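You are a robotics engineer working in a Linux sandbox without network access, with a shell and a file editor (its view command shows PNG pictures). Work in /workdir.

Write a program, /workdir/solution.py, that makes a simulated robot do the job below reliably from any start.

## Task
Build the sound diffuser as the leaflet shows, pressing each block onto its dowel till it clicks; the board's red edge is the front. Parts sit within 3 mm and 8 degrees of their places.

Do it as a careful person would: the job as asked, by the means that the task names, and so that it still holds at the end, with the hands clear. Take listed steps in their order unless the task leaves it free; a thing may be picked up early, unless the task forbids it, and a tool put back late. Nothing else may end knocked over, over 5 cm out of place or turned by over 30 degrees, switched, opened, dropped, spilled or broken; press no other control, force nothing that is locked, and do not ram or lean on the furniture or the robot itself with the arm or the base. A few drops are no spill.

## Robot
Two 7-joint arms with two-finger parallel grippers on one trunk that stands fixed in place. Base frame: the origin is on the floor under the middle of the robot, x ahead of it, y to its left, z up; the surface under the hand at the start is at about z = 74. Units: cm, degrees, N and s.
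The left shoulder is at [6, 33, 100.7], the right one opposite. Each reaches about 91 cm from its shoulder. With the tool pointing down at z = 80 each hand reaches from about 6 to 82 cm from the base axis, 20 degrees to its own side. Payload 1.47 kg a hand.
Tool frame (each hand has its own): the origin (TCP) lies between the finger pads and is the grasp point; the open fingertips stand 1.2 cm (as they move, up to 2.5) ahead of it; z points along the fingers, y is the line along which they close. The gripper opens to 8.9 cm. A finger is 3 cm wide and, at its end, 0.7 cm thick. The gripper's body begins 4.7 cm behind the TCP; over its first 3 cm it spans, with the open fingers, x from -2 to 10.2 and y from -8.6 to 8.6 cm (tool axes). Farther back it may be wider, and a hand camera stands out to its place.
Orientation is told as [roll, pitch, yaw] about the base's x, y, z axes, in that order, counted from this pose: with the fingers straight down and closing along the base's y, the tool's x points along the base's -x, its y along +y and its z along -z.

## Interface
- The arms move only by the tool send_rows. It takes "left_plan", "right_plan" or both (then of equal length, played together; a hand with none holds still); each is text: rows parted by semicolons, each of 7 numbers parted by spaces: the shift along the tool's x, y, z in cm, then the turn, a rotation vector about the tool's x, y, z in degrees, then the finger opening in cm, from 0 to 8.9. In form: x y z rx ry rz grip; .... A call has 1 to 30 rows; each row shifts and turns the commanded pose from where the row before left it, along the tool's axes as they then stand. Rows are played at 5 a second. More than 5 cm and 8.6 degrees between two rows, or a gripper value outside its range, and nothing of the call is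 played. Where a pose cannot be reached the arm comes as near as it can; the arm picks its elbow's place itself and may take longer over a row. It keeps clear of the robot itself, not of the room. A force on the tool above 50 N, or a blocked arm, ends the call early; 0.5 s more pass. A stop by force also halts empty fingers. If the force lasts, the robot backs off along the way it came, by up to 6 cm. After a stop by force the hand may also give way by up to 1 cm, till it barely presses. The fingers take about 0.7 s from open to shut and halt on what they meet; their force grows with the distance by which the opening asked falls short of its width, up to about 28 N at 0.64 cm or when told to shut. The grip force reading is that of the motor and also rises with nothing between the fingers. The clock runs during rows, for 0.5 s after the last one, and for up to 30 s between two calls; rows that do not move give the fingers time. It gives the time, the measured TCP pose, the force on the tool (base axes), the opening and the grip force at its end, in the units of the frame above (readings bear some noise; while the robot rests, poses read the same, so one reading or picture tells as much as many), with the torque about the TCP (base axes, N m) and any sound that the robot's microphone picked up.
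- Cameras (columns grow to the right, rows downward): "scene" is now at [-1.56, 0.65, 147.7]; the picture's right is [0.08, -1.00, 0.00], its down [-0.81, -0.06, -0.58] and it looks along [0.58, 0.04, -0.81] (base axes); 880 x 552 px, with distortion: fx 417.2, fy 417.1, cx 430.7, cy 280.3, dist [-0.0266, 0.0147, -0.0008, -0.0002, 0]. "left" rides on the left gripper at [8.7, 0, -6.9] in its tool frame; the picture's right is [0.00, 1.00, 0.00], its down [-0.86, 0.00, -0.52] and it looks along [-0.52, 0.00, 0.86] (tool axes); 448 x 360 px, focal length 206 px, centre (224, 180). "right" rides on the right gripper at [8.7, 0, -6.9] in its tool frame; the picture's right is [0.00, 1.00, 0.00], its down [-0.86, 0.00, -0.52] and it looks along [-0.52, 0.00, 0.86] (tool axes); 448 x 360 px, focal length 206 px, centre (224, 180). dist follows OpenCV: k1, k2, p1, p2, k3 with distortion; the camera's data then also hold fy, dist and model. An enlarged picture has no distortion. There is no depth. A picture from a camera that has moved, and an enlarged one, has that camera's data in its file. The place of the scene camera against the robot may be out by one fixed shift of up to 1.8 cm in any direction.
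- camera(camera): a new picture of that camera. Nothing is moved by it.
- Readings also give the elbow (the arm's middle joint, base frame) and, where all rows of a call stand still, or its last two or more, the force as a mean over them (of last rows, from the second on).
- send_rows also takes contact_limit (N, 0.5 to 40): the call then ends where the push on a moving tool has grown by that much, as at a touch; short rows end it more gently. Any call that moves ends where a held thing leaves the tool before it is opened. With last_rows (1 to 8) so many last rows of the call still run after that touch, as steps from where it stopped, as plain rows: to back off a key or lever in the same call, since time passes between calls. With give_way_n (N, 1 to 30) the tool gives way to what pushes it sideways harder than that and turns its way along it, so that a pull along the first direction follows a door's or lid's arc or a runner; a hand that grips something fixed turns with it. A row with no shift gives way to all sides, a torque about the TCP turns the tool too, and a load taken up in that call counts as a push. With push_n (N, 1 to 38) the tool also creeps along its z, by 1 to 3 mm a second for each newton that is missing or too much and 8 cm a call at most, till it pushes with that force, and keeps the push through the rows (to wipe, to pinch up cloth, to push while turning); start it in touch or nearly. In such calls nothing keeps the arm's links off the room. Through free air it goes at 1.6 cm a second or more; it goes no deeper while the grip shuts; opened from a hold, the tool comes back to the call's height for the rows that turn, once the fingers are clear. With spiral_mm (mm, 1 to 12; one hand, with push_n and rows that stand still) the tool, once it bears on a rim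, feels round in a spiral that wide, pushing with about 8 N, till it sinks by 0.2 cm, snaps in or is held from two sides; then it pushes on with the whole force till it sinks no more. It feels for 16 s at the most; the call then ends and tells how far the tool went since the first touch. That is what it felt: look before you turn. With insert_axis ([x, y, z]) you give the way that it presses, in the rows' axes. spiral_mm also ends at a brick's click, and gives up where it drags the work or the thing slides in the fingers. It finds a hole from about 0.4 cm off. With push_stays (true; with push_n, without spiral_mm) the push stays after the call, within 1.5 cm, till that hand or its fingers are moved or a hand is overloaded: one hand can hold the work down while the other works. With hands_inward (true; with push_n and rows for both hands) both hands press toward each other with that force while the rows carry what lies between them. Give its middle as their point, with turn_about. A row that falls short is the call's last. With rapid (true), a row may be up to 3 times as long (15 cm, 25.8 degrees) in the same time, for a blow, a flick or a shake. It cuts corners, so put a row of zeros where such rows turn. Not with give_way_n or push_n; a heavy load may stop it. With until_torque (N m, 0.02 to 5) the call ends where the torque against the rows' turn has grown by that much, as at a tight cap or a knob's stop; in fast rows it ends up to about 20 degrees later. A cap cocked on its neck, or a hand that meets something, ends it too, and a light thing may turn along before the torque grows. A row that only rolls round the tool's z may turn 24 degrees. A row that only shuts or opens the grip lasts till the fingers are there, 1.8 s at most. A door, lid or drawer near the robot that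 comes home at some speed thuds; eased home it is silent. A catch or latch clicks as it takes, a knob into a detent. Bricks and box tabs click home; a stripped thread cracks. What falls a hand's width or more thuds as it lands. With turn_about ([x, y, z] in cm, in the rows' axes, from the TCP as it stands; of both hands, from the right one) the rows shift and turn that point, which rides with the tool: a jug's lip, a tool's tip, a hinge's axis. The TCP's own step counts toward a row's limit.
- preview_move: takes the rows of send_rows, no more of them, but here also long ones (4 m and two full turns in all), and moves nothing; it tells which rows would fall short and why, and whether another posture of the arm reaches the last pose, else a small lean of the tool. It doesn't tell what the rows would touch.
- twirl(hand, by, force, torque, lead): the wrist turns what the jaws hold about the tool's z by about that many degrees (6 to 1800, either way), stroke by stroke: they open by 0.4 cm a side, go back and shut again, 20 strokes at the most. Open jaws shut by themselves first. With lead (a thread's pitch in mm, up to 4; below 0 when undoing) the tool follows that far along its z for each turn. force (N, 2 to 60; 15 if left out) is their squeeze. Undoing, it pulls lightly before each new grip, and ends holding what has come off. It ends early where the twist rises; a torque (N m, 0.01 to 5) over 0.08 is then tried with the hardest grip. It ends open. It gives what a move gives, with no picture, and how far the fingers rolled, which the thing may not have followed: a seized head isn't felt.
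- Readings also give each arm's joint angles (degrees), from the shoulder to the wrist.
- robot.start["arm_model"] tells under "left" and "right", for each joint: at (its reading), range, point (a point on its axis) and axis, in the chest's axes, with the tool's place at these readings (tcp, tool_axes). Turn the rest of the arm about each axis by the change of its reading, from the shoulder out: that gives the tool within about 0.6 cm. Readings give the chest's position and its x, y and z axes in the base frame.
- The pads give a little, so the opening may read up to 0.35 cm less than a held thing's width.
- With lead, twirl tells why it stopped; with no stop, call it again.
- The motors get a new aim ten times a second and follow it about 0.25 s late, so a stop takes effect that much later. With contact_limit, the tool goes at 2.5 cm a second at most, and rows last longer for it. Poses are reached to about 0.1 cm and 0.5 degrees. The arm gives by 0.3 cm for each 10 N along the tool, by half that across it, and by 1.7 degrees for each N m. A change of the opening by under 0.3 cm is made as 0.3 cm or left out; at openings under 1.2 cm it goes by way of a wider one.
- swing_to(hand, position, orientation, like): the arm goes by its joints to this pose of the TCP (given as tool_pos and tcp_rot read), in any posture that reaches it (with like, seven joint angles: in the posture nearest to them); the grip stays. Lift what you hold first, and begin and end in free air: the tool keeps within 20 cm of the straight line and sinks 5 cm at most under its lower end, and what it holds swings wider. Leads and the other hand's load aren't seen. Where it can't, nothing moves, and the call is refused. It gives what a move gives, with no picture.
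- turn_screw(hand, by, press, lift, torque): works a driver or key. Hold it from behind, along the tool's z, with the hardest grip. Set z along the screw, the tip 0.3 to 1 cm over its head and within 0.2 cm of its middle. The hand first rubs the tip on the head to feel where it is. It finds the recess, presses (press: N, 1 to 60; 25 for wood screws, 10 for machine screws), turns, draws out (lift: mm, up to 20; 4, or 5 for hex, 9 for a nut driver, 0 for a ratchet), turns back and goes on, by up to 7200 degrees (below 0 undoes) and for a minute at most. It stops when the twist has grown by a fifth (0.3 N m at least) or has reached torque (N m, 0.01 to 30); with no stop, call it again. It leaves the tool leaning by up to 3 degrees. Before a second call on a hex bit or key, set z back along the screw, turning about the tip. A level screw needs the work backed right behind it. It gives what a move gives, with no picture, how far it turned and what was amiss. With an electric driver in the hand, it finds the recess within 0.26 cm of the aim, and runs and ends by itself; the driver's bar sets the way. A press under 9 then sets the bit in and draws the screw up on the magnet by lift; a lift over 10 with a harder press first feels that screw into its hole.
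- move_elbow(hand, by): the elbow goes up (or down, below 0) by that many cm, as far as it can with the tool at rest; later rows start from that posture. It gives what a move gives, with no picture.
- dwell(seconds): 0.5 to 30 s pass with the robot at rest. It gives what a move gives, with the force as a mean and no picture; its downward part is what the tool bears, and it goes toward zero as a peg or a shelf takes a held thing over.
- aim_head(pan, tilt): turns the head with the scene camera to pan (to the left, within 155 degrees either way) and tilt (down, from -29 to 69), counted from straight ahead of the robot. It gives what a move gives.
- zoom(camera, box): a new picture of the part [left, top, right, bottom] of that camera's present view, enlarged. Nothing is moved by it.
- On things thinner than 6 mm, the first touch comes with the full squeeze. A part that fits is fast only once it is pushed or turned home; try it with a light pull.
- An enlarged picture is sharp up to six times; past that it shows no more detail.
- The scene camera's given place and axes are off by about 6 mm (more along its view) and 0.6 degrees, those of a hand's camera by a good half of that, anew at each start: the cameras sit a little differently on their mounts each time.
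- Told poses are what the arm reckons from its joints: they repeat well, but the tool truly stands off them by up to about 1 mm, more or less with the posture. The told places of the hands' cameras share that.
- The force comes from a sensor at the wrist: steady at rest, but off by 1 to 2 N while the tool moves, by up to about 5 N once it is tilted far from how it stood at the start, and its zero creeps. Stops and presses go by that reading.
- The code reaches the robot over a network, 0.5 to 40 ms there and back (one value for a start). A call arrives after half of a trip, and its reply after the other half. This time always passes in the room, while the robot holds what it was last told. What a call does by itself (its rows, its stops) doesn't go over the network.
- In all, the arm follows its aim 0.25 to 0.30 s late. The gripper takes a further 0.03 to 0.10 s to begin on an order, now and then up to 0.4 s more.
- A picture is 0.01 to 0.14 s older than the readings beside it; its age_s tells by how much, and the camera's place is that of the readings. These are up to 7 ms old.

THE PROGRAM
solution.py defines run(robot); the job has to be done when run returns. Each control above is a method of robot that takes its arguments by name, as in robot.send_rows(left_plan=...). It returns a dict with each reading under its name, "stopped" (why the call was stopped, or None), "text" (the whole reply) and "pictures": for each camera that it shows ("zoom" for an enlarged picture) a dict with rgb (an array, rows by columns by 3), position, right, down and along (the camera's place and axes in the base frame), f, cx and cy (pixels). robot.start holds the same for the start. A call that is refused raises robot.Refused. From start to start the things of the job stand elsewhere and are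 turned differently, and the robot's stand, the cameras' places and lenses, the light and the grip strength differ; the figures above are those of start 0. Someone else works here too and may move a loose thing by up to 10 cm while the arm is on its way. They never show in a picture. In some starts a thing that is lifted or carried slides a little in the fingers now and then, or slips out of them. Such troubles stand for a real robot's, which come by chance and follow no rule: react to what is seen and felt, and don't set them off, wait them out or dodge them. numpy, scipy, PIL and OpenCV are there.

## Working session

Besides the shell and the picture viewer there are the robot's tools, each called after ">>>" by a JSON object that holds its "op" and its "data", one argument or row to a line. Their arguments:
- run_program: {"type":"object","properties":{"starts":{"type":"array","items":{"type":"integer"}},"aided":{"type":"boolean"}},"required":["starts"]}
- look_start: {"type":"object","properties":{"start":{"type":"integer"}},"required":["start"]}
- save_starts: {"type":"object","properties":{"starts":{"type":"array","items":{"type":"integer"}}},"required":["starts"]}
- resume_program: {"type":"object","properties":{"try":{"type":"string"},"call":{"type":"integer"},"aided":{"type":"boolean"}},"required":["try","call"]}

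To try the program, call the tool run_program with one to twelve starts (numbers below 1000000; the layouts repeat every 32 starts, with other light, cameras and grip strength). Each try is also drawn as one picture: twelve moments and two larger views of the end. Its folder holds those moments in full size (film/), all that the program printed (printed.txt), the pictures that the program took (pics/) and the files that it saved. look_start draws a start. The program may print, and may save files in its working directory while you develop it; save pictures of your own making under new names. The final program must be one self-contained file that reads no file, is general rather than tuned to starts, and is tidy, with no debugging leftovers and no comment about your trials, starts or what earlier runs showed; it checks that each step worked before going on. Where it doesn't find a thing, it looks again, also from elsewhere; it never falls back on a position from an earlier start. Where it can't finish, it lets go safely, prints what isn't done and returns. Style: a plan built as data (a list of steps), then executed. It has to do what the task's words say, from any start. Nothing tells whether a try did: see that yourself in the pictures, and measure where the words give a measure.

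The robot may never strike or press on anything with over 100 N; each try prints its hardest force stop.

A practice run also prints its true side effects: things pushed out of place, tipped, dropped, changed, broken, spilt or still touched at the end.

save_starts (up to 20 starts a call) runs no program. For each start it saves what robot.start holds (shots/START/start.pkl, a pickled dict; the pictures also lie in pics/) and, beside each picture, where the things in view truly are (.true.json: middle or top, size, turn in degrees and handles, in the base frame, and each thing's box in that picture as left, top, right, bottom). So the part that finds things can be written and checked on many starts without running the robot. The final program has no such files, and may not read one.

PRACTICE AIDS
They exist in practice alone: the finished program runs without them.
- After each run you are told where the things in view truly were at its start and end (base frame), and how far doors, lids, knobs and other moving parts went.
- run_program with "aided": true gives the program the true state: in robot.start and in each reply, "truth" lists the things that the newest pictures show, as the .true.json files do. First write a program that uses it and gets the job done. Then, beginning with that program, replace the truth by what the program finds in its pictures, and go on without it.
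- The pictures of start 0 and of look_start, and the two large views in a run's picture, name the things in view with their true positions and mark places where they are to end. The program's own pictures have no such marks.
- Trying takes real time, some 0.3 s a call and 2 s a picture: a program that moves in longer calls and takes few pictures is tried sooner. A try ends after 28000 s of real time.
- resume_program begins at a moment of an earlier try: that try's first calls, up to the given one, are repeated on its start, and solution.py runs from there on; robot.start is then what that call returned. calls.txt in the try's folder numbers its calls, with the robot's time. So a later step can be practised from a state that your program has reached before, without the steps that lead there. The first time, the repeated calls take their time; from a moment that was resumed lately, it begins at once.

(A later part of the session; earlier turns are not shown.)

```bash
cd /workdir && cat dev/arm.py dev/room.py
```

```text
# ---------------------------------------------------------------- the arms

JOINT_GIVE = 1e-5 * np.array([0.85, 0.85, 1.2, 1.1, 1.8, 2.0, 1.5])  # rad for each N cm
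TOOL_GIVE, TOOL_TWIST = np.array([0.016, 0.016, 0.03]), 0.0165  # cm for each N, degrees for each N cm
JOINT_LOW = np.array([-150, -100, -120, 38, -165, -80, -168])
JOINT_HIGH = np.array([150, 105, 120, 172, 165, 135, 168])
BELOW = unit(np.array([(0, 0, -1)] + [(np.cos(a), np.sin(a), z) for a in np.arange(6) * np.pi / 3 for z in (0, -1)]))


def fingertip(gap):
    """How far the fingertips stand ahead of the TCP."""
    return np.sqrt(5.9 ** 2 - (gap / 2 - 0.7) ** 2) - 3.36


def jaw_boxes(gap):
    """The four boxes of the fingers and the four of their links, in the tool's frame."""
    tip, side = fingertip(gap), gap / 2
    parts = [Box.between((-1.5, side, tip - 0.9), (1.5, side + 0.7, tip)),
             Box.between((-1.5, side, tip - 4.5), (1.5, side + 1.5, tip - 0.9)),
             Box(frame((0, side + 3.0, tip - 6.0), turn(-39, 0, 0)), np.array([0.9, 2.6, 0.6])),
             Box.between((-0.9, 3.0, -10.0), (0.9, min(side + 5.2, 8.8), tip - 7.2))]
    return [box.moved(frame(rotation=turn(0, 0, angle))) for box in parts for angle in (0, 180)]


PALM = Box.between((-2.2, -5.1, -7.6), (2.2, 5.1, -4.6))
HOUSING = [PALM, Box.between((-3.8, -5.1, -15.5), (3.8, 5.1, -7.6)),
           Box(frame((9.3, 0, -7.9), turn(0, -31, 0)), np.array([1.4, 1.4, 1.3])),
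           Box(frame((6.3, 0, -10.3), turn(0, -34, 0)), np.array([3.0, 1.0, 0.6]))]


@functools.lru_cache(maxsize=None)
def hand_points(gap):
    """Points on the fingers and on the rest of the hand, in the tool's frame."""
    jaws = jaw_boxes(gap)
    return skin(jaws[:4], 1.0), skin(jaws[4:] + HOUSING, 2.0)


def spread_out(poses, points):
    """The same points under each of many poses."""
    return points @ poses[:, :3, :3].transpose(0, 2, 1) + poses[:, None, :3, 3]


class Chain:
    """An arm's kinematics, worked out for many postures at once."""

    def __init__(self, start, side):
        model = start["arm_model"][side]
        chest = frame(start["chest position"], np.array(start["chest axes"]).T)
        self.at = np.array(model["at"])
        self.points = apply(chest, model["point"])
        self.axes = unit(np.array(model["axis"]) @ chest[:3, :3].T)
        self.crosses = [np.cross(np.eye(3), axis) for axis in self.axes]
        self.tool = chest @ frame(model["tcp"], Rotation.from_matrix(np.array(model["tool_axes"]).T).as_matrix())
        self.shoulder = self.points[0]

    def forward(self, joints):
        """The tool's poses, and a point and the axis of each joint."""
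        angles = np.radians(joints - self.at)[:, :, None, None]
        rotation, shift = np.tile(np.eye(3), (len(joints), 1, 1)), np.zeros((len(joints), 3))
        points, axes = [], []
        for k, cross in enumerate(self.crosses):
            points.append(rotation @ self.points[k] + shift)
            axes.append(rotation @ self.axes[k])
            rotation = rotation @ (np.eye(3) + np.sin(angles[:, k]) * cross + (1 - np.cos(angles[:, k])) * (cross @ cross))
            shift = points[-1] - rotation @ self.points[k]
        poses = np.tile(np.eye(4), (len(joints), 1, 1))
        poses[:, :3, :3], poses[:, :3, 3] = rotation, shift
        return poses @ self.tool, np.stack(points, 1), np.stack(axes, 1)

    def first_guess(self, poses):
        way = poses[:, :3, 3] - 15 * poses[:, :3, 2] - self.shoulder
        joints = np.tile([0.0, 10, 0, 100, 0, 60, 0], (len(poses), 1))
        joints[:, 0] = np.degrees(np.arctan2(way[:, 1], way[:, 0])) * self.axes[0, 2]
        reached, _, axes = self.forward(joints)
        rest = reached[:, :3, :3].transpose(0, 2, 1) @ poses[:, :3, :3]
        roll = np.arctan2(rest[:, 1, 0] - rest[:, 0, 1], rest[:, 0, 0] + rest[:, 1, 1])
        joints[:, 6] = np.degrees(roll) * (axes[:, 6] * reached[:, :3, 2]).sum(1)
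        return joints

    def solve(self, poses, near=None):
        """Joint angles for the poses with the elbow up, and whether each pose is reached with joints to spare."""
        joints = self.first_guess(poses) if near is None else np.array(near, float)
        for remaining in range(30 if near is None else 14, 0, -1):
            reached, points, axes = self.forward(joints)
            twist = Rotation.from_matrix(poses[:, :3, :3] @ reached[:, :3, :3].transpose(0, 2, 1)).as_rotvec()
            miss = np.hstack([poses[:, :3, 3] - reached[:, :3, 3], 25 * twist])
            slopes = np.concatenate([np.cross(axes, reached[:, None, :3, 3] - points), 25 * axes], 2)
            wish = np.zeros_like(joints)
            wish[:, 2] = -0.3 * np.radians(joints[:, 2]) * (remaining > 8)
            rest = miss[..., None] - slopes.transpose(0, 2, 1) @ wish[..., None]
            pull = np.linalg.solve(slopes.transpose(0, 2, 1) @ slopes + 4 * np.eye(6), rest)
            step = np.degrees(wish + (slopes @ pull)[..., 0])
            joints = joints + step * np.minimum(1, 25 / np.abs(step).max(1, keepdims=True).clip(1e-9))
            joints[:, 3] = joints[:, 3].clip(30, 178)
            joints[:, 6] = (joints[:, 6] + 180) % 360 - 180
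        within = ((joints > JOINT_LOW) & (joints < JOINT_HIGH)).all(1)
        return joints, within & (np.linalg.norm(miss, axis=1) < 0.1)

    def link_points(self, joints):
        """Points on the underside of the forearm and the wrist."""
        poses, points, _ = self.forward(joints)
        elbow, wrist, tool, ahead = points[:, 3], points[:, 5], poses[:, :3, 3], poses[:, :3, 2]
        middles = [wrist + share * (elbow - wrist) for share in (0, 0.12, 0.25, 0.4, 0.6)]
        middles += [tool - back * ahead for back in (18, 22, 26)]
        return (np.stack(middles, 1)[:, :, None] + 5.0 * BELOW).reshape(len(joints), -1, 3)

    def give(self, joints, force, point):
        """The shift and turn by which the tool yields to a force at a point."""
        poses, points, axes = (part[0] for part in self.forward(joints[None]))
        tool, rotation = poses[:3, 3], poses[:3, :3]
        torque = np.cross(point - tool, force)
        slopes = np.hstack([np.cross(axes, tool - points), axes])
        twist = slopes.T @ (JOINT_GIVE * (slopes @ np.concatenate([force, torque])))
        return np.concatenate([twist[:3] + rotation @ (TOOL_GIVE * (force @ rotation)),
                               np.degrees(twist[3:]) + TOOL_TWIST * torque])


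def strain(joints):
    """How awkward postures are: a stretched elbow, a straight wrist, joints near their ends."""
    return (np.maximum(0, 62 - joints[:, 3]) / 20 + np.maximum(0, 15 - np.abs(joints[:, 5])) / 30
            + np.maximum(0, np.abs(joints[:, 6]) - 145) / 25 + np.maximum(0, joints[:, 3] - 155) / 15)


class Camera:
    """A camera, with the correction to its told pose."""

    def __init__(self, robot, name):
        self.robot, self.name = robot, name
        self.fix, self.grey = np.eye(4), None
        self.latest = View(robot.start["pictures"][name])

    def blockers(self):
        return []

    def outlook(self):
        """The geometry of the picture that the camera would take now."""
        self.latest.pose = self.latest.told @ self.fix
        return self.latest

    def whole(self):
        self.latest = View(self.robot.camera(camera=self.name)["pictures"][self.name], self.fix, self.blockers())
        return self.latest

    def close_up(self, points):
        """An enlarged picture that just holds the points."""
        view = self.outlook()
        size = np.array([view.width, view.height])
        uv = np.clip(view.project(points), 0, size)
        span = size * np.clip((np.ptp(uv, axis=0) / size).max(), 1 / 6, 0.9)
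        corner = np.clip((uv.min(0) + uv.max(0) - span) / 2, 0, size - span)
        reply = self.robot.zoom(camera=self.name, box=[int(v) for v in (*corner, *(corner + span))])
        return View(reply["pictures"]["zoom"], self.fix, self.blockers())


class Arm(Camera):
    """An arm with its gripper and its hand camera."""

    def __init__(self, robot, side):
        super().__init__(robot, side)
        self.chain = Chain(robot.start, side)
        self.clicks = 0
        self.held = None
        self.note(robot.start)
        self.aim, self.grip = self.pose, min(self.gap, 8.9)
        self.mount = inverse(self.pose) @ self.latest.told

    def note(self, reply):
        rotation = Rotation.from_euler("xyz", reply[self.name + "_tcp_rot"], degrees=True).as_matrix()
        self.pose = frame(reply[self.name + "_tool_pos"], rotation @ TOOL_DOWN)
        self.joints = np.array(reply[self.name + "_joint angles"])
        self.force = np.array(reply[self.name + "_force"])
        self.torque = np.array(reply[self.name + "_ft_torque"])
        self.gap = reply[self.name + "_finger_gap"]
        self.stopped = reply["stopped"]
        self.clicks += any(line.startswith("heard") and ("snap" in line or "click" in line)
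                           for line in reply["text"].splitlines())
        note_reply(self, reply)  #D

    def blockers(self):
        return moved([Box(box.pose, box.half + 0.12) for box in jaw_boxes(self.gap) + [PALM]], self.pose)

    def outlook(self):
        self.latest.told = self.pose @ self.mount
        return super().outlook()

    def rest(self):
        self.note(self.robot.dwell(seconds=0.5))

    def glide(self, *goals, step=2.5, still=0, **options):
        """Moves in straight lines through the goals; tells whether it got there without a stop."""
        rows, at = [], self.aim
        for goal in goals:
            distance, angle = apart(at, goal)
            count = int(max(distance / step, angle / 6)) + 1
            twist = Rotation.from_matrix(at[:3, :3].T @ goal[:3, :3]).as_rotvec(degrees=True) / count
            shift = (goal[:3, 3] - at[:3, 3]) @ at[:3, :3] / count
            rows += [(*(shift @ turn(*(twist * k))), *twist) for k in range(count)]
            at = goal
        rows += [(0,) * 6] * still
        for first in range(0, len(rows), 30):
            plan = ";".join(" ".join(f"{v:.4f}" for v in (*row, self.grip)) for row in rows[first:first + 30])
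            self.note(self.robot.send_rows(**{self.name + "_plan": plan}, **options))
            if self.stopped:
                self.aim = self.pose
                return False
        self.aim = at
        return True

        self.grip = float(np.clip(opening, 0, 8.9))
        self.glide(still=1)

    def swing(self, goal, joints):
        angles = Rotation.from_matrix(goal[:3, :3] @ TOOL_DOWN.T).as_euler("xyz", degrees=True)
        try:
            self.note(self.robot.swing_to(hand=self.name, position=goal[:3, 3].tolist(),
                                          orientation=angles.tolist(), like=joints.tolist()))
        except self.robot.Refused as refusal:
            raise Trouble(f"the {self.name} arm cannot swing there ({refusal})") from refusal
        distance, angle = apart(self.pose, goal)
        self.aim = goal
        if self.stopped or distance > 0.6 or angle > 3:
            self.aim = self.pose
            raise Trouble(f"the {self.name} arm did not arrive ({self.stopped})")


# ---------------------------------------------------------------- what stands in the way

GRID, GRID_CORNER, GRID_SHAPE = 0.25, np.array([0.0, -100.0]), (800, 520)
GRID_XY = np.dstack(np.meshgrid(np.arange(GRID_SHAPE[1]), np.arange(GRID_SHAPE[0]))) * GRID + GRID_CORNER
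MARGINS = (0.25, 0.5, 1.0, 1.75)


def on_grid(image, points):
    column = np.clip((points[..., 0] - GRID_CORNER[0]) / GRID + 0.5, 0, GRID_SHAPE[1] - 1).astype(np.intp)
    row = np.clip((points[..., 1] - GRID_CORNER[1]) / GRID + 0.5, 0, GRID_SHAPE[0] - 1).astype(np.intp)
    return image[row, column]


def depth_inside(mask):
    """For each grid cell, its distance from the nearest cell outside the mask."""
    return cv2.distanceTransform(mask.astype(np.uint8), cv2.DIST_L2, 5) * GRID


class Terrain:
    """The height over the table of whatever stands on it; a hand above it may go straight up and down."""

    def __init__(self, ground, boxes):
        heights = np.zeros(GRID_SHAPE, np.float32)
        for corners in sorted((box.corners() for box in boxes), key=lambda c: c[:, 2].max()):
            hull = cv2.convexHull(((corners[:, :2] - GRID_CORNER) / GRID).astype(np.float32))[:, 0]
            fill(heights, hull, float(corners[:, 2].max() - TABLE))
        self.heights = np.maximum(heights, ground)
        self.swollen = {}

    def overlap(self, points, margin):
        """How far each set of points would have to rise to keep the margin."""
        if margin not in self.swollen:
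            size = 2 * round(margin / GRID) + 1
            grown = cv2.dilate(self.heights, cv2.getStructuringElement(cv2.MORPH_ELLIPSE, (size, size)))
            self.swollen[margin] = TABLE + np.where(grown > 0, grown + margin, 0.3)
        return (on_grid(self.swollen[margin], points) - points[..., 2]).max(-1)

    def room(self, points):
        """The widest margin that each set of points keeps, or zero."""
        room, left = np.zeros(len(points)), np.arange(len(points))
        for margin in MARGINS:
            left = left[self.overlap(points[left], margin) <= 0]
            room[left] = margin
        return room


def leaflet_box(view, corners):
    """The leaflet as a thin box: its foot rests on the table and its sides are parallel."""
    top_left, top_right, right, left = on_plane(view, corners, TABLE) - view.eye
    along = unit(right - left)
    rise = np.cross(np.cross(left, top_left), np.cross(right, top_right))
    rise = unit(rise - along * (rise @ along)) * np.sign(rise[2])
    normal = np.cross(along, rise)
    height = max((ray * (left @ normal) / (ray @ normal) - left) @ rise for ray in (top_left, top_right))
    pose = frame(view.eye + (left + right + height * rise) / 2, np.stack([along, rise, normal], 1))
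    return Box(pose, np.array([np.linalg.norm(right - left), height, 0.4]) / 2)


def leaflet_heights(leaflet):
    """A ramp up the leaflet's face, and its full height for a little way behind it."""
    offset = GRID_XY - leaflet.pose[:2, 3]
    normal, top = leaflet.pose[:3, 2], leaflet.corners()[:, 2].max() - TABLE
    ramp = leaflet.pose[2, 3] - TABLE + (0.4 - offset @ normal[:2]) / max(normal[2], 0.02)
    near = (np.abs(offset @ leaflet.pose[:2, 0]) < leaflet.half[0] + 0.5) & (offset @ normal[:2] > -15)
    return (np.clip(ramp, 0, top) * near).astype(np.float32)


def table_top(view, masks, known):
    """Each grid cell's distance inside the table's outline; negative outside."""
    uv = view.project(np.dstack([GRID_XY, np.full(GRID_SHAPE, TABLE)]))
    bare = (masks["table"] | silhouettes(view, known, 0.5)).astype(np.float32)
    bare = (sample(bare, uv) > 0.5) & view.inside(uv) & (GRID_XY[..., 0] > 30)
    top = np.zeros(GRID_SHAPE, np.uint8)
    fill(top, cv2.convexHull(patches(opened(bare, 17), 1)[0].astype(np.float32))[:, 0], 1)
    return depth_inside(top) - depth_inside(1 - top)


def clutter_heights(view, masks, known, top):
    """The most that unknown things on the table can measure in height, given what they hide of it."""
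    strange = opened(closed(~masks["table"] & ~silhouettes(view, known, 0.7), 3), 5)
    angles, ranges = np.radians(np.arange(-80, 80, 0.2)), np.arange(20, 220, 0.5)
    ways = np.stack([np.cos(angles), np.sin(angles), 0 * angles], 1)
    points = np.array([*view.eye[:2], TABLE]) + ways[:, None] * ranges[:, None]
    blocked = sample(strange.astype(np.float32), view.project(points)) > 0.5
    blocked &= np.maximum.accumulate(~blocked & (on_grid(top, points) > 0), 1)
    ends = np.minimum.accumulate(np.where(blocked, 1e3, ranges)[:, ::-1], 1)[:, ::-1]
    heights = np.minimum((view.eye[2] - TABLE) * (1 - ranges / ends), 26).astype(np.float32)
    x, y = np.moveaxis(GRID_XY - view.eye[:2], 2, 0)
    places = np.dstack([(np.hypot(x, y) - ranges[0]) / 0.5, np.degrees(np.arctan2(y, x) - angles[0]) / 0.2])
    return sample(heights, places) * (top > 2)


def wall_heights(top):
    """Nothing is known of the room beside the table, so the hands go only a little way past its ends."""
    y = GRID_XY[..., 1]
    ends = y[(top > 0) & (GRID_XY[..., 0] < 80)]
    return np.where((y > max(ends.max() + 12, 64)) | (y < min(ends.min() - 12, -64)), 150, 0).astype(np.float32)
```

```bash
cd /workdir && cat dev/find.py dev/scene.py
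```

```text
# ---------------------------------------------------------------- finding things

PRINTED = {"cream": (0.09, 0.28), "orange": (0.8, 0.92), "teal": (-1.02, 0.04), "blue": (-0.32, -0.71),
           "wood": (0.34, 0.59)}  # the leaflet's inks, as red over green and green over blue


def log_colour(view):
    """Log brightness, red over green and green over blue."""
    r, g, b = np.moveaxis(np.log(cv2.GaussianBlur(view.rgb.astype(np.float32), (0, 0), 1.0) + 5), 2, 0)
    return np.dstack([(r + g + b) / 3, r - g, g - b])


def table_colour(view):
    """The table's grey in this view, by which its white is balanced."""
    x, y = np.meshgrid(np.arange(34.0, 76.0), np.arange(-48.0, 48.0))
    points = np.stack([x.ravel(), y.ravel(), np.full(x.size, TABLE)], 1)
    colours = sample(log_colour(view), view.project(points[view.sees(points)])[:, None])[:, 0]
    grey = colours[np.abs(colours[:, 1:] - 0.05).max(1) < 0.25]
    return np.median(grey if len(grey) > 20 else colours, 0)


def paint_masks(view, grey):
    light, u, v = np.moveaxis(log_colour(view) - grey, 2, 0)
    return {
        "teal": (u < -0.4) & (v > 0.4 * u),
        "blue": (v < -0.33) & (u < 0.05) & (v <= 0.4 * u),
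        "red": (u > 0.7) & (v < 0.3 * u),
        "orange": (u > 0.6) & (v >= 0.3 * u),
        "wood": (u > 0.19) & (u <= 0.6) & (v > 0.33),
        "cream": (u > -0.04) & (u <= 0.19) & (v > 0.135) & (v < 0.55) & (light > -0.7),
        "paper": (np.abs(u) < 0.16) & (np.abs(v) < 0.2) & (light > 0.7),
        "table": (np.abs(u) < 0.11) & (np.abs(v) < 0.13) & (light > -0.7) & (light < 0.5),
    }


def outline(view, boxes):
    points = np.vstack([view.project(box.corners()) for box in boxes])
    return cv2.convexHull(np.clip(points, -3000, 3000).astype(np.float32))[:, 0]


def fill(image, polygon, value):
    cv2.fillConvexPoly(image, np.round(polygon * 8).astype(np.int32), value, shift=3)


def silhouettes(view, boxes, grow=0.0):
    mask = np.zeros((view.height, view.width), np.uint8)
    for box in boxes:
        fill(mask, outline(view, [Box(box.pose, box.half + grow)]), 1)
    return mask > 0


def on_plane(view, uv, z):
    """Where the rays through pixels meet a level plane (lens distortion left aside)."""
    xy = (np.asarray(uv, float) - view.centre) / view.focal
    ray = np.concatenate([xy, np.ones_like(xy[..., :1])], -1) @ view.pose[:3, :3].T
    return view.eye + ray * (z - view.eye[2]) / np.minimum(ray[..., 2:], -1e-3)


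def patches(mask, least):
    """The connected patches of a mask as pixel lists, the largest first."""
    count, labels, stats, _ = cv2.connectedComponentsWithStats(mask.astype(np.uint8))
    order = sorted(range(1, count), key=lambda k: -stats[k, cv2.CC_STAT_AREA])
    return [np.argwhere(labels == k)[:, ::-1] for k in order if stats[k, cv2.CC_STAT_AREA] >= least]


def opened(mask, size):
    return cv2.morphologyEx(mask.astype(np.uint8), cv2.MORPH_OPEN, np.ones((size, size), np.uint8)) > 0


def closed(mask, size):
    return cv2.morphologyEx(mask.astype(np.uint8), cv2.MORPH_CLOSE, np.ones((size, size), np.uint8)) > 0


def fit_board(views, pose, placed, spread, reaches, others=()):
    return fit_body(views, RIM + seated_boxes(placed), pose, spread, reaches,
                    [PLATE.moved(pose)] + list(others))


def board_template(eye, pose, placed, cell):
    """The board's paints as they fall on the table's plane, seen from the eye."""
    names = ["wood", "red"] + list(BLOCK_LENGTH)
    parts = [(PLATE, "wood"), (RIM[0], "red")] + list(zip(seated_boxes(placed), placed.values()))
    parts[2:] = sorted(parts[2:], key=lambda part: -np.linalg.norm((apply(pose, part[0].pose[:3, 3]) - eye)[:2]))
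    half = int(30 / cell)
    labels = np.full((2 * half + 1, 2 * half + 1), 255, np.uint8)
    for box, name in parts:
        corners = box.moved(pose).corners()
        flat = eye[:2] + (corners[:, :2] - eye[:2]) * (eye[2] - TABLE) / (eye[2] - corners[:, 2:])
        hull = cv2.convexHull(((flat - pose[:2, 3]) / cell + half).astype(np.float32))[:, 0]
        fill(labels, hull, names.index(name))
    return {name: (labels == k).astype(np.float32) for k, name in enumerate(names) if (labels == k).any()}


def spot_board(view, masks, placed, near=(60.0, 0.0), radius=40.0, cell=0.5):
    """The board's rough pose, by matching its paints at every place and turn."""
    span = np.arange(-int((radius + 30) / cell), int((radius + 30) / cell) + 1) * cell
    x, y = np.meshgrid(near[0] + span, near[1] + span)
    uv = view.project(np.dstack([x, y, np.full_like(x, TABLE)]))
    flat = {name: (sample(mask.astype(np.float32), uv) - 0.4) * view.inside(uv).astype(np.float32)
            for name, mask in masks.items()}
    best, found = -np.inf, None
    for yaw in range(0, 360, 4):
        template = board_template(view.eye, frame((*near, TABLE), turn(0, 0, yaw)), placed, cell)
        score = sum(cv2.matchTemplate(flat[name], part, cv2.TM_CCORR) * (6 if name == "red" else 1)
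                    for name, part in template.items())
        _, top, _, place = cv2.minMaxLoc(score)
        if top > best:
            xy = np.array(near) + (np.array(place) - (len(score) - 1) / 2) * cell
            best, found = top, frame((*xy, TABLE), turn(0, 0, yaw))
    return found


def block_guesses(view, colour, votes, pixels):
    """The best standing and the best lying poses for one block in a patch of its colour."""
    middle = on_plane(view, pixels.mean(0), TABLE + 2)
    size = view.focal[0] / np.linalg.norm(middle - view.eye)
    shrink = min(1.0, 4.0 / size)
    low = np.maximum(pixels.min(0) - int(9 * size), 0)
    high = pixels.max(0) + int(9 * size)
    area = cv2.resize(votes[low[1]:high[1], low[0]:high[0]], None, fx=shrink, fy=shrink, interpolation=cv2.INTER_AREA)
    guesses = []
    for lying, yaw in [(False, a) for a in range(0, 90, 9)] + [(True, a) for a in range(0, 180, 9)]:
        pose = resting_pose(colour, middle[:2], yaw, lying)
        shape = (outline(view, moved(block_shape(colour), pose)) - view.project(pose[:3, 3])) * shrink
        half = int(np.abs(shape).max()) + 1
        template = np.zeros((2 * half + 1, 2 * half + 1), np.float32)
        fill(template, shape + half, 1.0)
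        _, score, _, place = cv2.minMaxLoc(cv2.filter2D(area, -1, template, borderType=cv2.BORDER_CONSTANT))
        xy = on_plane(view, (np.array(place) + 0.5) / shrink - 0.5 + low, pose[2, 3])[:2]
        guesses.append((score, score / template.sum(), lying, yaw, resting_pose(colour, xy, yaw, lying)))
    chosen = []
    for _, filled, lying, yaw, pose in sorted(guesses, key=lambda g: -g[0]):
        fresh = all(lying != other or abs((yaw - angle + 90) % 180 - 90) > 20 for other, angle, _ in chosen)
        if filled > 0.35 and fresh and len(chosen) < 4:
            chosen.append((lying, yaw, pose))
    return [pose for _, _, pose in chosen]


def spot_blocks(view, masks, known, colours=tuple(BLOCK_LENGTH)):
    """Blocks that rest on the table, each with a rating. known are boxes that are no loose blocks."""
    taken = silhouettes(view, known + view.blockers, 0.15)
    painted = np.any([masks[colour] for colour in BLOCK_LENGTH], 0)
    found = []
    for colour in colours:
        mask = opened(masks[colour] & ~taken, 3)
        left = mask.copy()
        for _ in range(4):
            fresh = 0
            for pixels in patches(left, 30):
                size = view.focal[0] / np.linalg.norm(on_plane(view, pixels.mean(0), TABLE + 2) - view.eye)
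                if not 7 < len(pixels) / size ** 2 < 300:
                    continue
                votes = np.where(taken | painted, 0, -1).astype(np.float32)
                votes[pixels[:, 1], pixels[:, 0]] = 1
                others = known + [box for _, block in found for box in block.boxes()]
                rated = []
                for guess in block_guesses(view, colour, votes, pixels):
                    pose, share, count = fit_body([view], block_shape(colour), guess, (1, 1, 0, 0, 0, 10),
                                                  (0.7, 0.4, 0.25), others)
                    block = Block(colour, pose)
                    inner = silhouettes(view, block.boxes(), -0.15) & ~taken
                    cover = mask[inner].sum() / max((inner & (mask | ~painted)).sum(), 1)
                    clash = any(box.distance(block.centre) < 1.5 for box in others)
                    if count > 15 and share > 0.5 and cover > 0.7 and not clash:
                        rated.append((share + cover + 0.5 * (votes[inner] > 0).sum() / len(pixels), count * share, block))
                if rated:
                    _, rating, block = max(rated, key=lambda r: r[0])
                    found.append((rating, block))
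                    left &= ~silhouettes(view, block.boxes(), 0.25)
                    fresh += 1
                else:
                    left[pixels[:, 1], pixels[:, 0]] = False
            if not fresh:
                break
    return found


def hole_contrast(view, block, end, others):
    """How much the middle of an end face stands out from the rest, or None where it is badly seen."""
    face = apply(block.pose, (0, 0, end * (block.length / 2 + 0.05)))
    ray = view.eye - face
    facing = unit(ray) @ block.pose[:3, 2] * end
    if facing < 0.2 or facing * view.focal[0] / np.linalg.norm(ray) < 4:
        return None
    x, y = (grid.ravel() for grid in np.meshgrid(np.linspace(-1.45, 1.45, 30), np.linspace(-1.45, 1.45, 30)))
    points = apply(block.pose, np.stack([x, y, np.full_like(x, end * block.length / 2)], 1))
    seen = view.sees(points, others)
    middle, round_it = seen & (np.hypot(x, y) < 0.62), seen & (np.hypot(x, y) > 0.9)
    if middle.sum() < 0.9 * (np.hypot(x, y) < 0.62).sum() or round_it.sum() < 300:
        return None
    level = sample(view.rgb.astype(np.float32).sum(2), view.project(points).reshape(30, 30, 2))
    level = cv2.GaussianBlur(np.log(level + 10), (0, 0), 1.0).ravel()
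    terms = np.stack([x ** i * y ** j for i in range(3) for j in range(3 - i)], 1)
    rest = level - terms @ np.linalg.lstsq(terms[round_it], level[round_it], rcond=None)[0]
    return rest[middle].std() / (rest[round_it].std() + 0.004)


def judge_hole(view, block, others, weight):
    """Adds what the view tells of which end of the block has the hole."""
    for end in (1, -1):
        contrast = hole_contrast(view, block, end, others)
        if contrast is not None:
            log(f"   hole {block.colour} end {end} contrast {contrast:.1f} w {weight}")  #D
            block.weigh(-end * weight * (2 if contrast > 2.8 else -1 if contrast < 1.7 else 0))
            return


def paint_cover(view, masks, block, others):
    """The share of the block that the view can show, and the share of that which has the block's paint."""
    box = block.boxes()[0]
    points = skin([Box(box.pose, box.half - 0.4)], 1.0)
    seen = view.sees(points, others)
    if not seen.any():
        return 0.0, 0.0
    column, row = np.round(view.project(points[seen])).astype(int).T
    return seen.mean(), masks[block.colour][row, column].mean()


def find_leaflet(view, masks):
    """The leaflet's four corners in the view, clockwise from its top left, or None."""
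    best, found = 0.0, None
    for pixels in patches(opened(closed(masks["paper"], 5), 3), 1500)[:8]:
        hull = cv2.convexHull(pixels.astype(np.float32))
        corners = four_corners(hull)
        inside = np.zeros(masks["paper"].shape, np.uint8)
        fill(inside, corners, 1)
        printed = min(masks[colour][inside > 0].mean() for colour in ("teal", "blue"))
        if printed > best and cv2.contourArea(hull) > 0.85 * inside.sum():
            best, found = printed, corners
    return found if best > 0.004 else None


def four_corners(hull):
    corners = cv2.approxPolyN(hull.astype(np.float32), 4, ensure_convex=True).reshape(4, 2)
    offset = corners - corners.mean(0)
    return corners[np.argsort(np.arctan2(offset[:, 1], offset[:, 0]))].astype(np.float32)


def straightened(image, corners, width, height):
    goal = np.float32([(0, 0), (width, 0), (width, height), (0, height)])
    return cv2.warpPerspective(image, cv2.getPerspectiveTransform(corners, goal), (width, height))


def read_pattern(view, grey, corners):
    """The colour of each cell in the leaflet's view from above, or None if it is not read surely."""
    page = straightened(log_colour(view) - grey.astype(np.float32), corners, 800, 600)
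    page -= np.median(page[page[..., 0] > np.percentile(page[..., 0], 60)], 0)
    ink = opened(closed(page[..., 0] < -0.35, 3), 7)
    ink[:300], ink[:, :400] = False, False
    for pixels in patches(ink, 8000):
        hull = cv2.convexHull(pixels.astype(np.float32))
        plan = straightened(page, four_corners(hull), int(20 * BOARD_HALF[0]), int(20 * BOARD_HALF[1]))
        if np.median(plan[-12:-4, 20:-20, 1]) < 0.6:
            continue
        pattern = {}
        for cell in CELLS:
            x, y = (10 * (np.array(BOARD_HALF) + cell_xy(cell) * (1, -1))).astype(int)
            _, u, v = np.median(plan[y - 12:y + 12, x - 12:x + 12], (0, 1))
            name = min(PRINTED, key=lambda k: np.hypot(u - PRINTED[k][0], v - PRINTED[k][1]))
            if name != "wood":
                pattern[cell] = name
        return pattern
    return None


# ---------------------------------------------------------------- what is known of the scene

HEAD_AIMS = ((0, 54), (0, 44), (22, 54), (-22, 54), (0, 64))
TABLE_HALVES = [Box.between((27, low, TABLE), (90, high, TABLE + 4)) for low, high in ((-8, 68), (-68, 8))]


def levelled(pose):
    return frame((*pose[:2, 3], TABLE), turn(0, 0, heading(pose[:3, 0])))


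class Scene:
    """The board, the blocks and whatever else is on the table, as last seen."""

    def __init__(self, robot):
        self.robot = robot
        self.head = Camera(robot, "scene")
        self.arms = [Arm(robot, side) for side in ("left", "right")]
        self.chance = np.random.default_rng(0)
        self.board, self.leaflet, self.top = None, None, None
        self.pattern, self.placed, self.blocks = {}, {}, []
        self.fixtures = self.clutter = np.zeros(GRID_SHAPE, np.float32)

    def board_boxes(self, placed=None):
        if self.board is None:
            return []
        return moved([PLATE] + RIM + seated_boxes(placed or self.placed), self.board)

    def loose_boxes(self, without=None):
        return [box for block in self.blocks if block is not without for box in block.boxes()]

    def boxes(self, without=None):
        return self.board_boxes() + self.loose_boxes(without) + [self.leaflet] * bool(self.leaflet)

    def terrain(self, without=None, caution=1.0, foreseen=None):
        """foreseen stands in for the placed blocks; with less caution, unknown things count as lower."""
        dowels = [] if self.board is None else moved(DOWELS, self.board)
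        return Terrain(np.maximum(self.fixtures, caution * self.clutter),
                       self.board_boxes(foreseen) + dowels + self.loose_boxes(without))

    def wanted(self, colour):
        """How many blocks of the colour are still to be placed."""
        return sum(self.pattern[cell] == colour for cell in self.pattern if cell not in self.placed)

    def missing(self, colour):
        return self.wanted(colour) - sum(block.colour == colour for block in self.blocks)

    def overview(self):
        view = self.head.whole()
        self.head.grey = table_colour(view)
        return view, paint_masks(view, self.head.grey)

    def find_board(self, known=None):
        """Finds the board with the head's camera, and from it how that camera sits.

        known is the board's pose as the hands' cameras have measured it.
        """
        view, masks = self.overview()
        rough = spot_board(view, masks, self.placed)
        view = self.head.close_up(surroundings([PLATE.moved(rough)], 3))
        seen, share, _ = fit_board([view], rough, self.placed, (2, 2, 2, 1, 1, 4), (1.5, 1, 0.6, 0.4, 0.25, 0.15, 0.15))
        if share < 0.5:
            raise Trouble("the board is not to be seen")
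        true = levelled(seen if known is None else known)
        if apart(true, seen)[0] > 3.5 or apart(true, seen)[1] > 3:
            raise Trouble("the cameras do not agree on the board's place")
        self.head.fix = inverse(view.told) @ true @ inverse(seen) @ view.pose
        self.board = true
        log(f"board {true[:3, 3]} share {share:.2f} headfix {self.head.fix[:3, 3]} {apart(self.head.fix, frame())[1]:.2f}")  #D

    def read_leaflet(self):
        view, masks = self.overview()
        corners = find_leaflet(view, masks)
        if corners is not None:
            view = self.head.close_up(on_plane(view, corners + 0.25 * (corners - corners.mean(0)), TABLE))
            corners = find_leaflet(view, paint_masks(view, self.head.grey))
        pattern = corners is not None and read_pattern(view, self.head.grey, corners)
        if not pattern:
            raise Trouble("the leaflet cannot be read")
        self.pattern, self.leaflet = pattern, leaflet_box(view, corners)
        log("pattern", " ".join("".join(pattern.get((i, j), ".")[0] for i in range(5)) for j in (3, 2, 1, 0)), self.leaflet.pose[:3, 3], self.leaflet.half * 2)  #D

    def survey(self):
        """Brings everything up to date with the head's camera."""
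        whole, masks = self.overview()
        views = [self.head.close_up(half.corners()) for half in TABLE_HALVES]
        self.track_board(views, whole, masks)
        self.track_blocks(self.head, views)
        if self.top is None:
            self.top = table_top(whole, masks, self.boxes())
        self.fixtures = np.maximum(leaflet_heights(self.leaflet), wall_heights(self.top))
        self.clutter = clutter_heights(whole, masks, self.boxes(), self.top)
        log_scene(self)  #D

    def track_board(self, views, whole, masks):
        for search in (False, True):
            start = spot_board(whole, masks, self.placed) if search else self.board
            pose, share, _ = fit_board(views, start, self.placed, (1, 1, 0, 0, 0, 4), (1, 0.6, 0.35, 0.2), self.loose_boxes())
            log(f"  track board share {share:.2f} moved {np.round(apart(pose, self.board), 2)}")  #D
            if share > (0.45 if search else 0.6):
                distance, angle = apart(pose, self.board)
                self.board = pose if distance > 0.4 or angle > 1.5 else self.board
                return
        raise Trouble("the board is not to be seen")

    def track_blocks(self, camera, views):
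        """Keeps the blocks that are still in place or out of sight, and adds those that are new."""
        masks = [paint_masks(view, camera.grey) for view in views]
        kept, unseen = [], []
        for block in self.blocks:
            others = self.boxes(block)
            shown, painted, k = max((*paint_cover(view, masks[k], block, others), k) for k, view in enumerate(views))
            if shown < 0.3:
                unseen.append(block)
            elif painted > 0.7:
                pose, share, _ = fit_body([views[k]], block_shape(block.colour), block.pose, (0.6, 0.6, 0, 0, 0, 6),
                                          (0.8, 0.4, 0.25), others)
                block.pose = pose if share > 0.6 and shown > 0.6 else block.pose
                kept.append(block)
        self.blocks = kept
        found = [pair for view, mask in zip(views, masks) for pair in spot_blocks(view, mask, self.boxes())]
        for _, block in sorted(found, key=lambda pair: -pair[0]):
            on_table = self.top is None or on_grid(self.top, block.centre) > -8
            if on_table and self.has_place_for(block):
                self.blocks.append(block)
        for block in unseen:
            if self.has_place_for(block):
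                self.blocks.append(block)

    def has_place_for(self, block):
        return self.missing(block.colour) > 0 and all(box.distance(block.centre) > 1 for box in self.loose_boxes())

    def examine(self, camera, block, weight):
        """Takes a close look at how a block rests and where its hole is."""
        view, others = camera.close_up(surroundings(block.boxes(), 2)), self.boxes(block)
        if not block.certainty:
            found = spot_blocks(view, paint_masks(view, camera.grey), others, [block.colour])
            near = [other for _, other in found if np.linalg.norm(other.centre - block.centre) < 2.5]
            block.pose = near[0].pose if near else block.pose
        judge_hole(view, block, others, weight)
```

```bash
cd /workdir && cat dev/plan.py
```

```text
# ---------------------------------------------------------------- choosing grasps, places and ways

HOVER = 7.0
QUARTERS = [frame(rotation=turn(0, 0, angle)) for angle in (0, 90, 180, 270)]
SEAT_TILTS = (0, 12, -12, 24, -24, 35, -35, 45, -45)
SEAT_DEPTHS = {2.9: 0.0, 2.0: 0.15, 1.5: 0.5}  # how deep the fingers take a block, and what that costs


@dataclass
class Move:
    """One block carried by one arm. hold and approach are poses of the tool in the block's frame."""
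    arm: Arm
    block: Block
    hold: np.ndarray
    approach: np.ndarray
    width: float
    opening: float
    cost: float
    goal: np.ndarray = None
    cell: tuple = None
    caution: float = 1.0

    @property
    def can_stand(self):
        """Whether the hand stays above the table when the block stands on its hole."""
        return self.hold[2, 2] < -0.2 and abs(self.hold[2, 1]) < 0.4


def pinch(top, width, tilt, depth, offset=0.0):
    """The tool closing along y on a body whose top is so high over its middle; tilt raises the camera."""
    rotation, slant = turn(0, tilt, 0) @ TOOL_DOWN, np.sin(np.radians(tilt))
    tip = np.array([offset - 1.4 * slant, 0, top - depth + 1.5 * abs(slant)])
    return frame(tip - fingertip(width) * rotation[:, 2], rotation)


def raised(poses, height):
    result = np.array(poses)
    result[..., 2, 3] += height
    return result


def appraise(arm, terrain, poses, gap, hover=HOVER):
    """What it costs to bring the hand down to each pose; infinite where it cannot be done."""
    cost = np.full(len(poses), np.inf)
    fingers, housing = hand_points(round(gap, 1))
    left = np.flatnonzero(np.linalg.norm(poses[:, :3, 3] - arm.chain.shoulder, axis=1) < 92)
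    finger_room = terrain.room(spread_out(poses[left], fingers))
    housing_room = terrain.room(spread_out(raised(poses[left], -0.6), housing))
    free = (finger_room > 0) & (housing_room >= 0.5)
    if free.any():
        left = left[free]
        joints, low = arm.chain.solve(poses[left])
        above, high = arm.chain.solve(raised(poses[left], hover), joints)
        clear = terrain.overlap(raised_points(arm.chain.link_points(joints), -1.0), MARGINS[-1]) <= 0
        price = 0.2 / finger_room[free] + 0.7 / housing_room[free] + np.maximum(strain(joints), strain(above))
        cost[left] = np.where(low & high & clear & (np.abs(joints - above).max(1) < 60), price, np.inf)
    return cost


def raised_points(points, height):
    return points + np.multiply.outer(height, UP)[..., None, :]


def upright_frames(block):
    """The block's four frames that have z up, each with its half sizes along x, y and z."""
    half = block_shape(block.colour)[0].half
    axis = np.abs(block.pose[2, :3]).argmax()
    z, x = np.eye(3)[axis] * np.sign(block.pose[2, axis]), np.eye(3)[(axis + 1) % 3]
    frames = [frame(rotation=np.stack([x, np.cross(z, x), z], 1)) @ quarter for quarter in QUARTERS]
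    return [(local, half @ np.abs(local[:3, :3])) for local in frames]


def carrying_grasps(block, leans):
    """Ways to take a block off its rest, as (hold, approach, width, spare opening, cost)."""
    grasps = []
    for local, (long, wide, high) in upright_frames(block):
        if wide > 3.8:
            continue
        offsets = (0, -0.45 * (long - 2), 0.45 * (long - 2)) if long > 3 else (0,)
        for tilt, offset, lean, spare in itertools.product(range(-60, 61, 15), offsets, leans, (1.7, 1.0)):
            depth = min(2 * high - 0.8, 3.2) - abs(lean) / 22
            tool = pinch(high, 2 * wide, tilt, depth, offset)
            if Box(frame(), np.array([long, wide, high])).distance(apply(tool, hand_points(4.0)[1])).min() < 0.5:
                continue
            cost = (abs(tilt) / 120 + abs(offset) / 5 + abs(lean) / 8 + (1.7 - spare)
                    + 0.5 * (abs(2 * wide - BLOCK_WIDTH) > 0.1))
            grasps.append((local @ tool, local @ frame(rotation=turn(lean, 0, 0)) @ tool, 2 * wide,
                           spare + abs(lean) / 20, cost))
    return grasps


class Planner:
    """Chooses the next move of a block, given the scene as it is known."""

    def __init__(self, scene, caution=1.0, foreseen=None):
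        self.scene, self.caution, self.foreseen = scene, caution, foreseen
        self.terrains = {}

    def terrain(self, without=None):
        if without not in self.terrains:
            self.terrains[without] = self.scene.terrain(without, self.caution, self.foreseen)
        return self.terrains[without]

    def doubt(self, block, count):
        """After failures, chance leads to other ways than the one that failed."""
        return self.scene.chance.random(count) * min(block.failures, 3) * 0.6

    def seatings(self, colour, cell):
        """The best pose of the tool that seats a block, with its cost, for each arm, tilt and depth."""
        place, length = self.scene.board @ seat(cell, colour), BLOCK_LENGTH[colour]
        kinds = [(tilt, depth) for tilt in SEAT_TILTS for depth in SEAT_DEPTHS if depth < length - 0.7]
        poses = np.array([place @ quarter @ pinch(length / 2, BLOCK_WIDTH, *kind) for kind in kinds for quarter in QUARTERS])
        found = {}
        for arm in self.scene.arms:
            costs = appraise(arm, self.terrain(), poses, BLOCK_WIDTH + 1, length + 1.5).reshape(-1, 4)
            for (tilt, depth), cost, choice in zip(kinds, costs, poses.reshape(-1, 4, 4, 4)):
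                if cost.min() < np.inf:
                    found[arm, tilt, depth] = (cost.min() + abs(tilt) / 30 + SEAT_DEPTHS[depth], choice[cost.argmin()])
        limit = min((cost for cost, _ in found.values()), default=0) + 1.0 / self.caution
        return {kind: found[kind] for kind in found if found[kind][0] < limit}

    def insertion(self, block, cell, seatings, terrain):
        """The best way to take an upright block straight to its dowel, or None."""
        moves = []
        for arm, spare in itertools.product(self.scene.arms, (1.7, 1.0)):
            options = [(quarter @ pinch(block.length / 2, BLOCK_WIDTH, tilt, depth), *seatings[arm, tilt, depth])
                       for user, tilt, depth in seatings if user is arm for quarter in QUARTERS]
            if options:
                holds = np.array([hold for hold, _, _ in options])
                costs = appraise(arm, terrain, block.pose @ holds, BLOCK_WIDTH + spare) + self.doubt(block, len(holds))
                moves += [Move(arm, block, hold, hold, BLOCK_WIDTH, BLOCK_WIDTH + spare, cost + price + 1.7 - spare,
                               tool @ inverse(hold), cell, self.caution)
                          for cost, (hold, price, tool) in zip(costs, options) if cost < np.inf]
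        return min(moves, key=lambda move: move.cost, default=None)

    def pickups(self, block, leans=(0,)):
        """The ways to take a block that can be done, the best first."""
        grasps, moves = carrying_grasps(block, leans), []
        for opening in sorted({min(width + spare, 8.9) for _, _, width, spare, _ in grasps}):
            alike = [grasp for grasp in grasps if min(grasp[2] + grasp[3], 8.9) == opening]
            poses = block.pose @ np.array([approach for _, approach, *_ in alike])
            for arm in self.scene.arms:
                costs = appraise(arm, self.terrain(block), poses, opening) + self.doubt(block, len(poses))
                moves += [Move(arm, block, hold, approach, width, opening, cost + price)
                          for cost, (hold, approach, width, _, price) in zip(costs, alike) if cost < np.inf]
        return sorted(moves, key=lambda move: move.cost)

    def spots(self, move, takers, avoid):
        """Free places on the table, each with a cost, that the arm and one of the takers reach."""
        terrain = self.terrain(move.block)
        xy = GRID_XY[::6, ::6].reshape(-1, 2)
        free = on_grid(depth_inside(terrain.heights == 0), xy)
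        reach = np.linalg.norm(xy - move.arm.chain.shoulder[:2], axis=1)
        handy = np.min([np.abs(np.linalg.norm(xy - arm.chain.shoulder[:2], axis=1) - 52) for arm in takers], 0)
        cost = (0.2 * np.maximum(11 - free, 0) + 0.015 * np.linalg.norm(xy - move.block.centre[:2], axis=1)
                + 0.1 * np.maximum(handy - 8, 0) + 0.1 * np.maximum(np.abs(reach - 55) - 12, 0))
        good = (free > 4.8) & (on_grid(self.scene.top, xy) > 6) & (handy < 17) & (reach > 34) & (reach < 80)
        for place in avoid:
            good &= np.linalg.norm(xy - place[:2], axis=1) > 14
        chosen = []
        for k in np.flatnonzero(good)[np.argsort(cost[good])]:
            if len(chosen) < 20 and all(np.linalg.norm(xy[k] - other) > 4 for other, _ in chosen):
                chosen.append((xy[k], cost[k]))
        return chosen

    def rests(self, move, lying, takers, avoid):
        """The move with goals on the table: the best one for each way that the block may be turned."""
        colour, spots = move.block.colour, self.spots(move, takers, avoid)
        if not spots:
            return []
        turns = np.array([resting_pose(colour, (0, 0), yaw, lying) @ quarter
                          for yaw in range(0, 360, 30) for quarter in QUARTERS[:4 if lying else 1]])
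        upward = (turns @ move.hold)[:, 2]
        turns = turns[(upward[:, 2] < -0.2) & (np.abs(upward[:, 1]) < 0.4)]
        if not len(turns):
            return []
        goals = np.concatenate([frame((*xy, 0)) @ turns for xy, _ in spots])
        tools, terrain = goals @ move.hold, self.terrain(move.block)
        costs = appraise(move.arm, terrain, tools, min(move.width + 1.5, 8.9)) + 2 * (1 + tools[:, 2, 2])
        costs += np.repeat([cost for _, cost in spots], len(turns)) + self.doubt(move.block, len(costs))
        costs[terrain.overlap(spread_out(raised(goals, 0.4), skin(block_shape(colour), 2.0)), 1.0) > 0] = np.inf
        best = costs.reshape(len(spots), -1).argmin(0) * len(turns) + np.arange(len(turns))
        return [dataclasses.replace(move, goal=goals[k], cell=None, cost=move.cost + costs[k], caution=self.caution)
                for k in best if costs[k] < np.inf]

    def relocations(self, block, lying, takers=None, avoid=(), leans=(0,)):
        """Moves that leave the block standing or lying at a handy place, the best first."""
        moves, tried, fruitful = [], [], 0
        for pickup in self.pickups(block, leans):
            if fruitful < 4 and not any(pickup.arm is arm and np.allclose(pickup.hold, hold) for arm, hold in tried):
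                tried.append((pickup.arm, pickup.hold))
                if lying or pickup.can_stand:
                    found = self.rests(pickup, lying, takers or [pickup.arm], avoid)
                    moves += found
                    fruitful += bool(found)
        return sorted(moves, key=lambda move: move.cost)

    def staging(self, block, cell, seatings):
        """The best way to stand a block where it can be taken to its dowel, or None."""
        takers = list(dict.fromkeys(arm for arm, _, _ in seatings))
        return with_sequel(self.relocations(block, False, takers),
                           lambda later: self.insertion(later, cell, seatings, self.terrain(block)))

    def fetching(self, block, avoid=()):
        """A move that stands the block at a free and handy place, or lays it so that it can be stood; or None."""
        def standing(later):
            self.terrains[later] = self.terrain(block)
            return next(iter(self.relocations(later, False)), None)

        move = next(iter(self.relocations(block, False, avoid=avoid)), None)
        for leans in ((0,), (12, -12, 22, -22)):
            move = move or with_sequel(self.relocations(block, True, avoid=avoid, leans=leans), standing)
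        return move

    def next_move(self, colour, cell):
        """The next move toward filling the cell, or None."""
        seatings = self.seatings(colour, cell)
        blocks = sorted((block for block in self.scene.blocks if block.colour == colour),
                        key=lambda block: (block.failures, block.centre[0]))
        if not seatings:
            return None
        direct = [self.insertion(block, cell, seatings, self.terrain(block)) for block in blocks if block.upright]
        if any(direct):
            return min(filter(None, direct), key=lambda move: move.cost + move.block.failures)
        stagings = (self.staging(block, cell, seatings) for block in blocks)
        fetchings = (self.fetching(block) for block in blocks if not block.upright)
        return next(filter(None, itertools.chain(stagings, fetchings)), None)

    def clearing(self, colour, cell):
        """A move that takes another block away from those of this colour or from the cell, or None."""
        places = [block.centre for block in self.scene.blocks if block.colour == colour]
        places = places if self.seatings(colour, cell) else [(self.scene.board @ seat(cell, colour))[:3, 3]]
        near = [(min(np.linalg.norm(block.centre - place) for place in places), block) for block in self.scene.blocks]
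        blocks = [block for distance, block in sorted(near, key=lambda pair: pair[0]) if 0 < distance < 20]
        return next(filter(None, (self.fetching(block, places) for block in blocks)), None)


def with_sequel(moves, sequel):
    """Of the first few moves after which the work can go on, the cheapest with its sequel; or None."""
    rated = []
    for move in moves[:24]:
        following = len(rated) < 4 and sequel(Block(move.block.colour, move.goal))
        if following:
            rated.append((move.cost + following.cost, move))
    return min(rated, key=lambda pair: pair[0])[1] if rated else None


def viewpoints(arm, terrain, target, distance):
    """Poses of the tool from which its camera looks at the target, the easiest first."""
    outward = heading(target - arm.chain.shoulder)
    sight = arm.mount[:3, :3] @ unit(np.array([0, -0.2, 1]))
    poses = []
    for tilt, spin in itertools.product((-15, 0, 15, 30, 45), range(0, 360, 30)):
        rotation = turn(0, 0, outward) @ turn(0, -tilt, 0) @ turn(0, 0, spin) @ TOOL_DOWN
        poses.append(frame(target - rotation @ (arm.mount[:3, 3] + distance * sight), rotation))
    poses = np.array([pose for pose in poses if (pose[:3, :3] @ sight)[2] < -0.6])
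    costs = appraise(arm, terrain, raised(poses, -3.0), arm.grip, 4.0)
    return [poses[k] for k in np.argsort(costs) if costs[k] < 2.5]


def outer_points(arm):
    """Points on the hand and on what it holds, in the tool's frame."""
    points = list(hand_points(round(arm.gap, 1)))
    if arm.held:
        points.append(apply(inverse(arm.held.hold), skin(block_shape(arm.held.block.colour), 1.5)))
    return np.vstack(points)


def above(arm, terrain, pose, least):
    """The pose raised by at least so much, and so far that the hand is well clear of everything."""
    needed = terrain.overlap(apply(pose, outer_points(arm)), MARGINS[-1])
    return raised(pose, max(least, needed))


def route(arm, terrain, goal):
    """Postures by which the arm swings to the goal clear of everything, or None."""
    chain, points = arm.chain, outer_points(arm)

    def ladder(pose, joints):
        inward = unit((chain.shoulder - pose[:3, 3]) * (1, 1, 0))
        far = np.linalg.norm((chain.shoulder - pose[:3, 3])[:2]) > 60
        poses = np.array([shifted(pose, height * (UP + 0.4 * far * inward)) for height in (5, 11, 18, 26)])
        postures, reached = chain.solve(poses, [joints] * len(poses))
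        return [[]] + [[posture] for posture in postures[reached]]

    def clear(postures):
        path = np.vstack([np.linspace(a, b, int(np.abs(b - a).max() / 1.5) + 2) for a, b in itertools.pairwise(postures)])
        poses = chain.forward(path)[0]
        from_ends = np.min([np.linalg.norm(poses[:, :2, 3] - poses[k, :2, 3], axis=1) for k in (0, -1)], 0)
        lowered = raised(poses, -np.minimum(0.3 * from_ends, 2.5))
        return (terrain.overlap(spread_out(lowered, points), 1.0).max() <= 0
                and terrain.overlap(chain.link_points(path), 1.0).max() <= 0)

    for near in (None, [arm.joints]):
        (end,), (reached,) = chain.solve(goal[None], near)
        if reached:
            ups, downs = ladder(arm.pose, arm.joints), ladder(goal, end)
            for i, j in sorted(itertools.product(range(len(ups)), range(len(downs))), key=sum):
                postures = [arm.joints, *ups[i], *downs[j], end]
                if clear(postures):
                    return [posture for a, b in itertools.pairwise(postures) for posture in short_swings(chain, a, b)]
    return None


def short_swings(chain, start, end):
    """The swing cut into pieces that keep near their straight lines."""
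    path = chain.forward(np.linspace(start, end, 9))[0][:, :3, 3]
    stray = np.linalg.norm(path - np.linspace(path[0], path[-1], 9), axis=1).max()
    if stray < 12 and path[:, 2].min() > path[[0, -1], 2].min() - 3:
        return [end]
    return short_swings(chain, start, (start + end) / 2) + short_swings(chain, (start + end) / 2, end)
```

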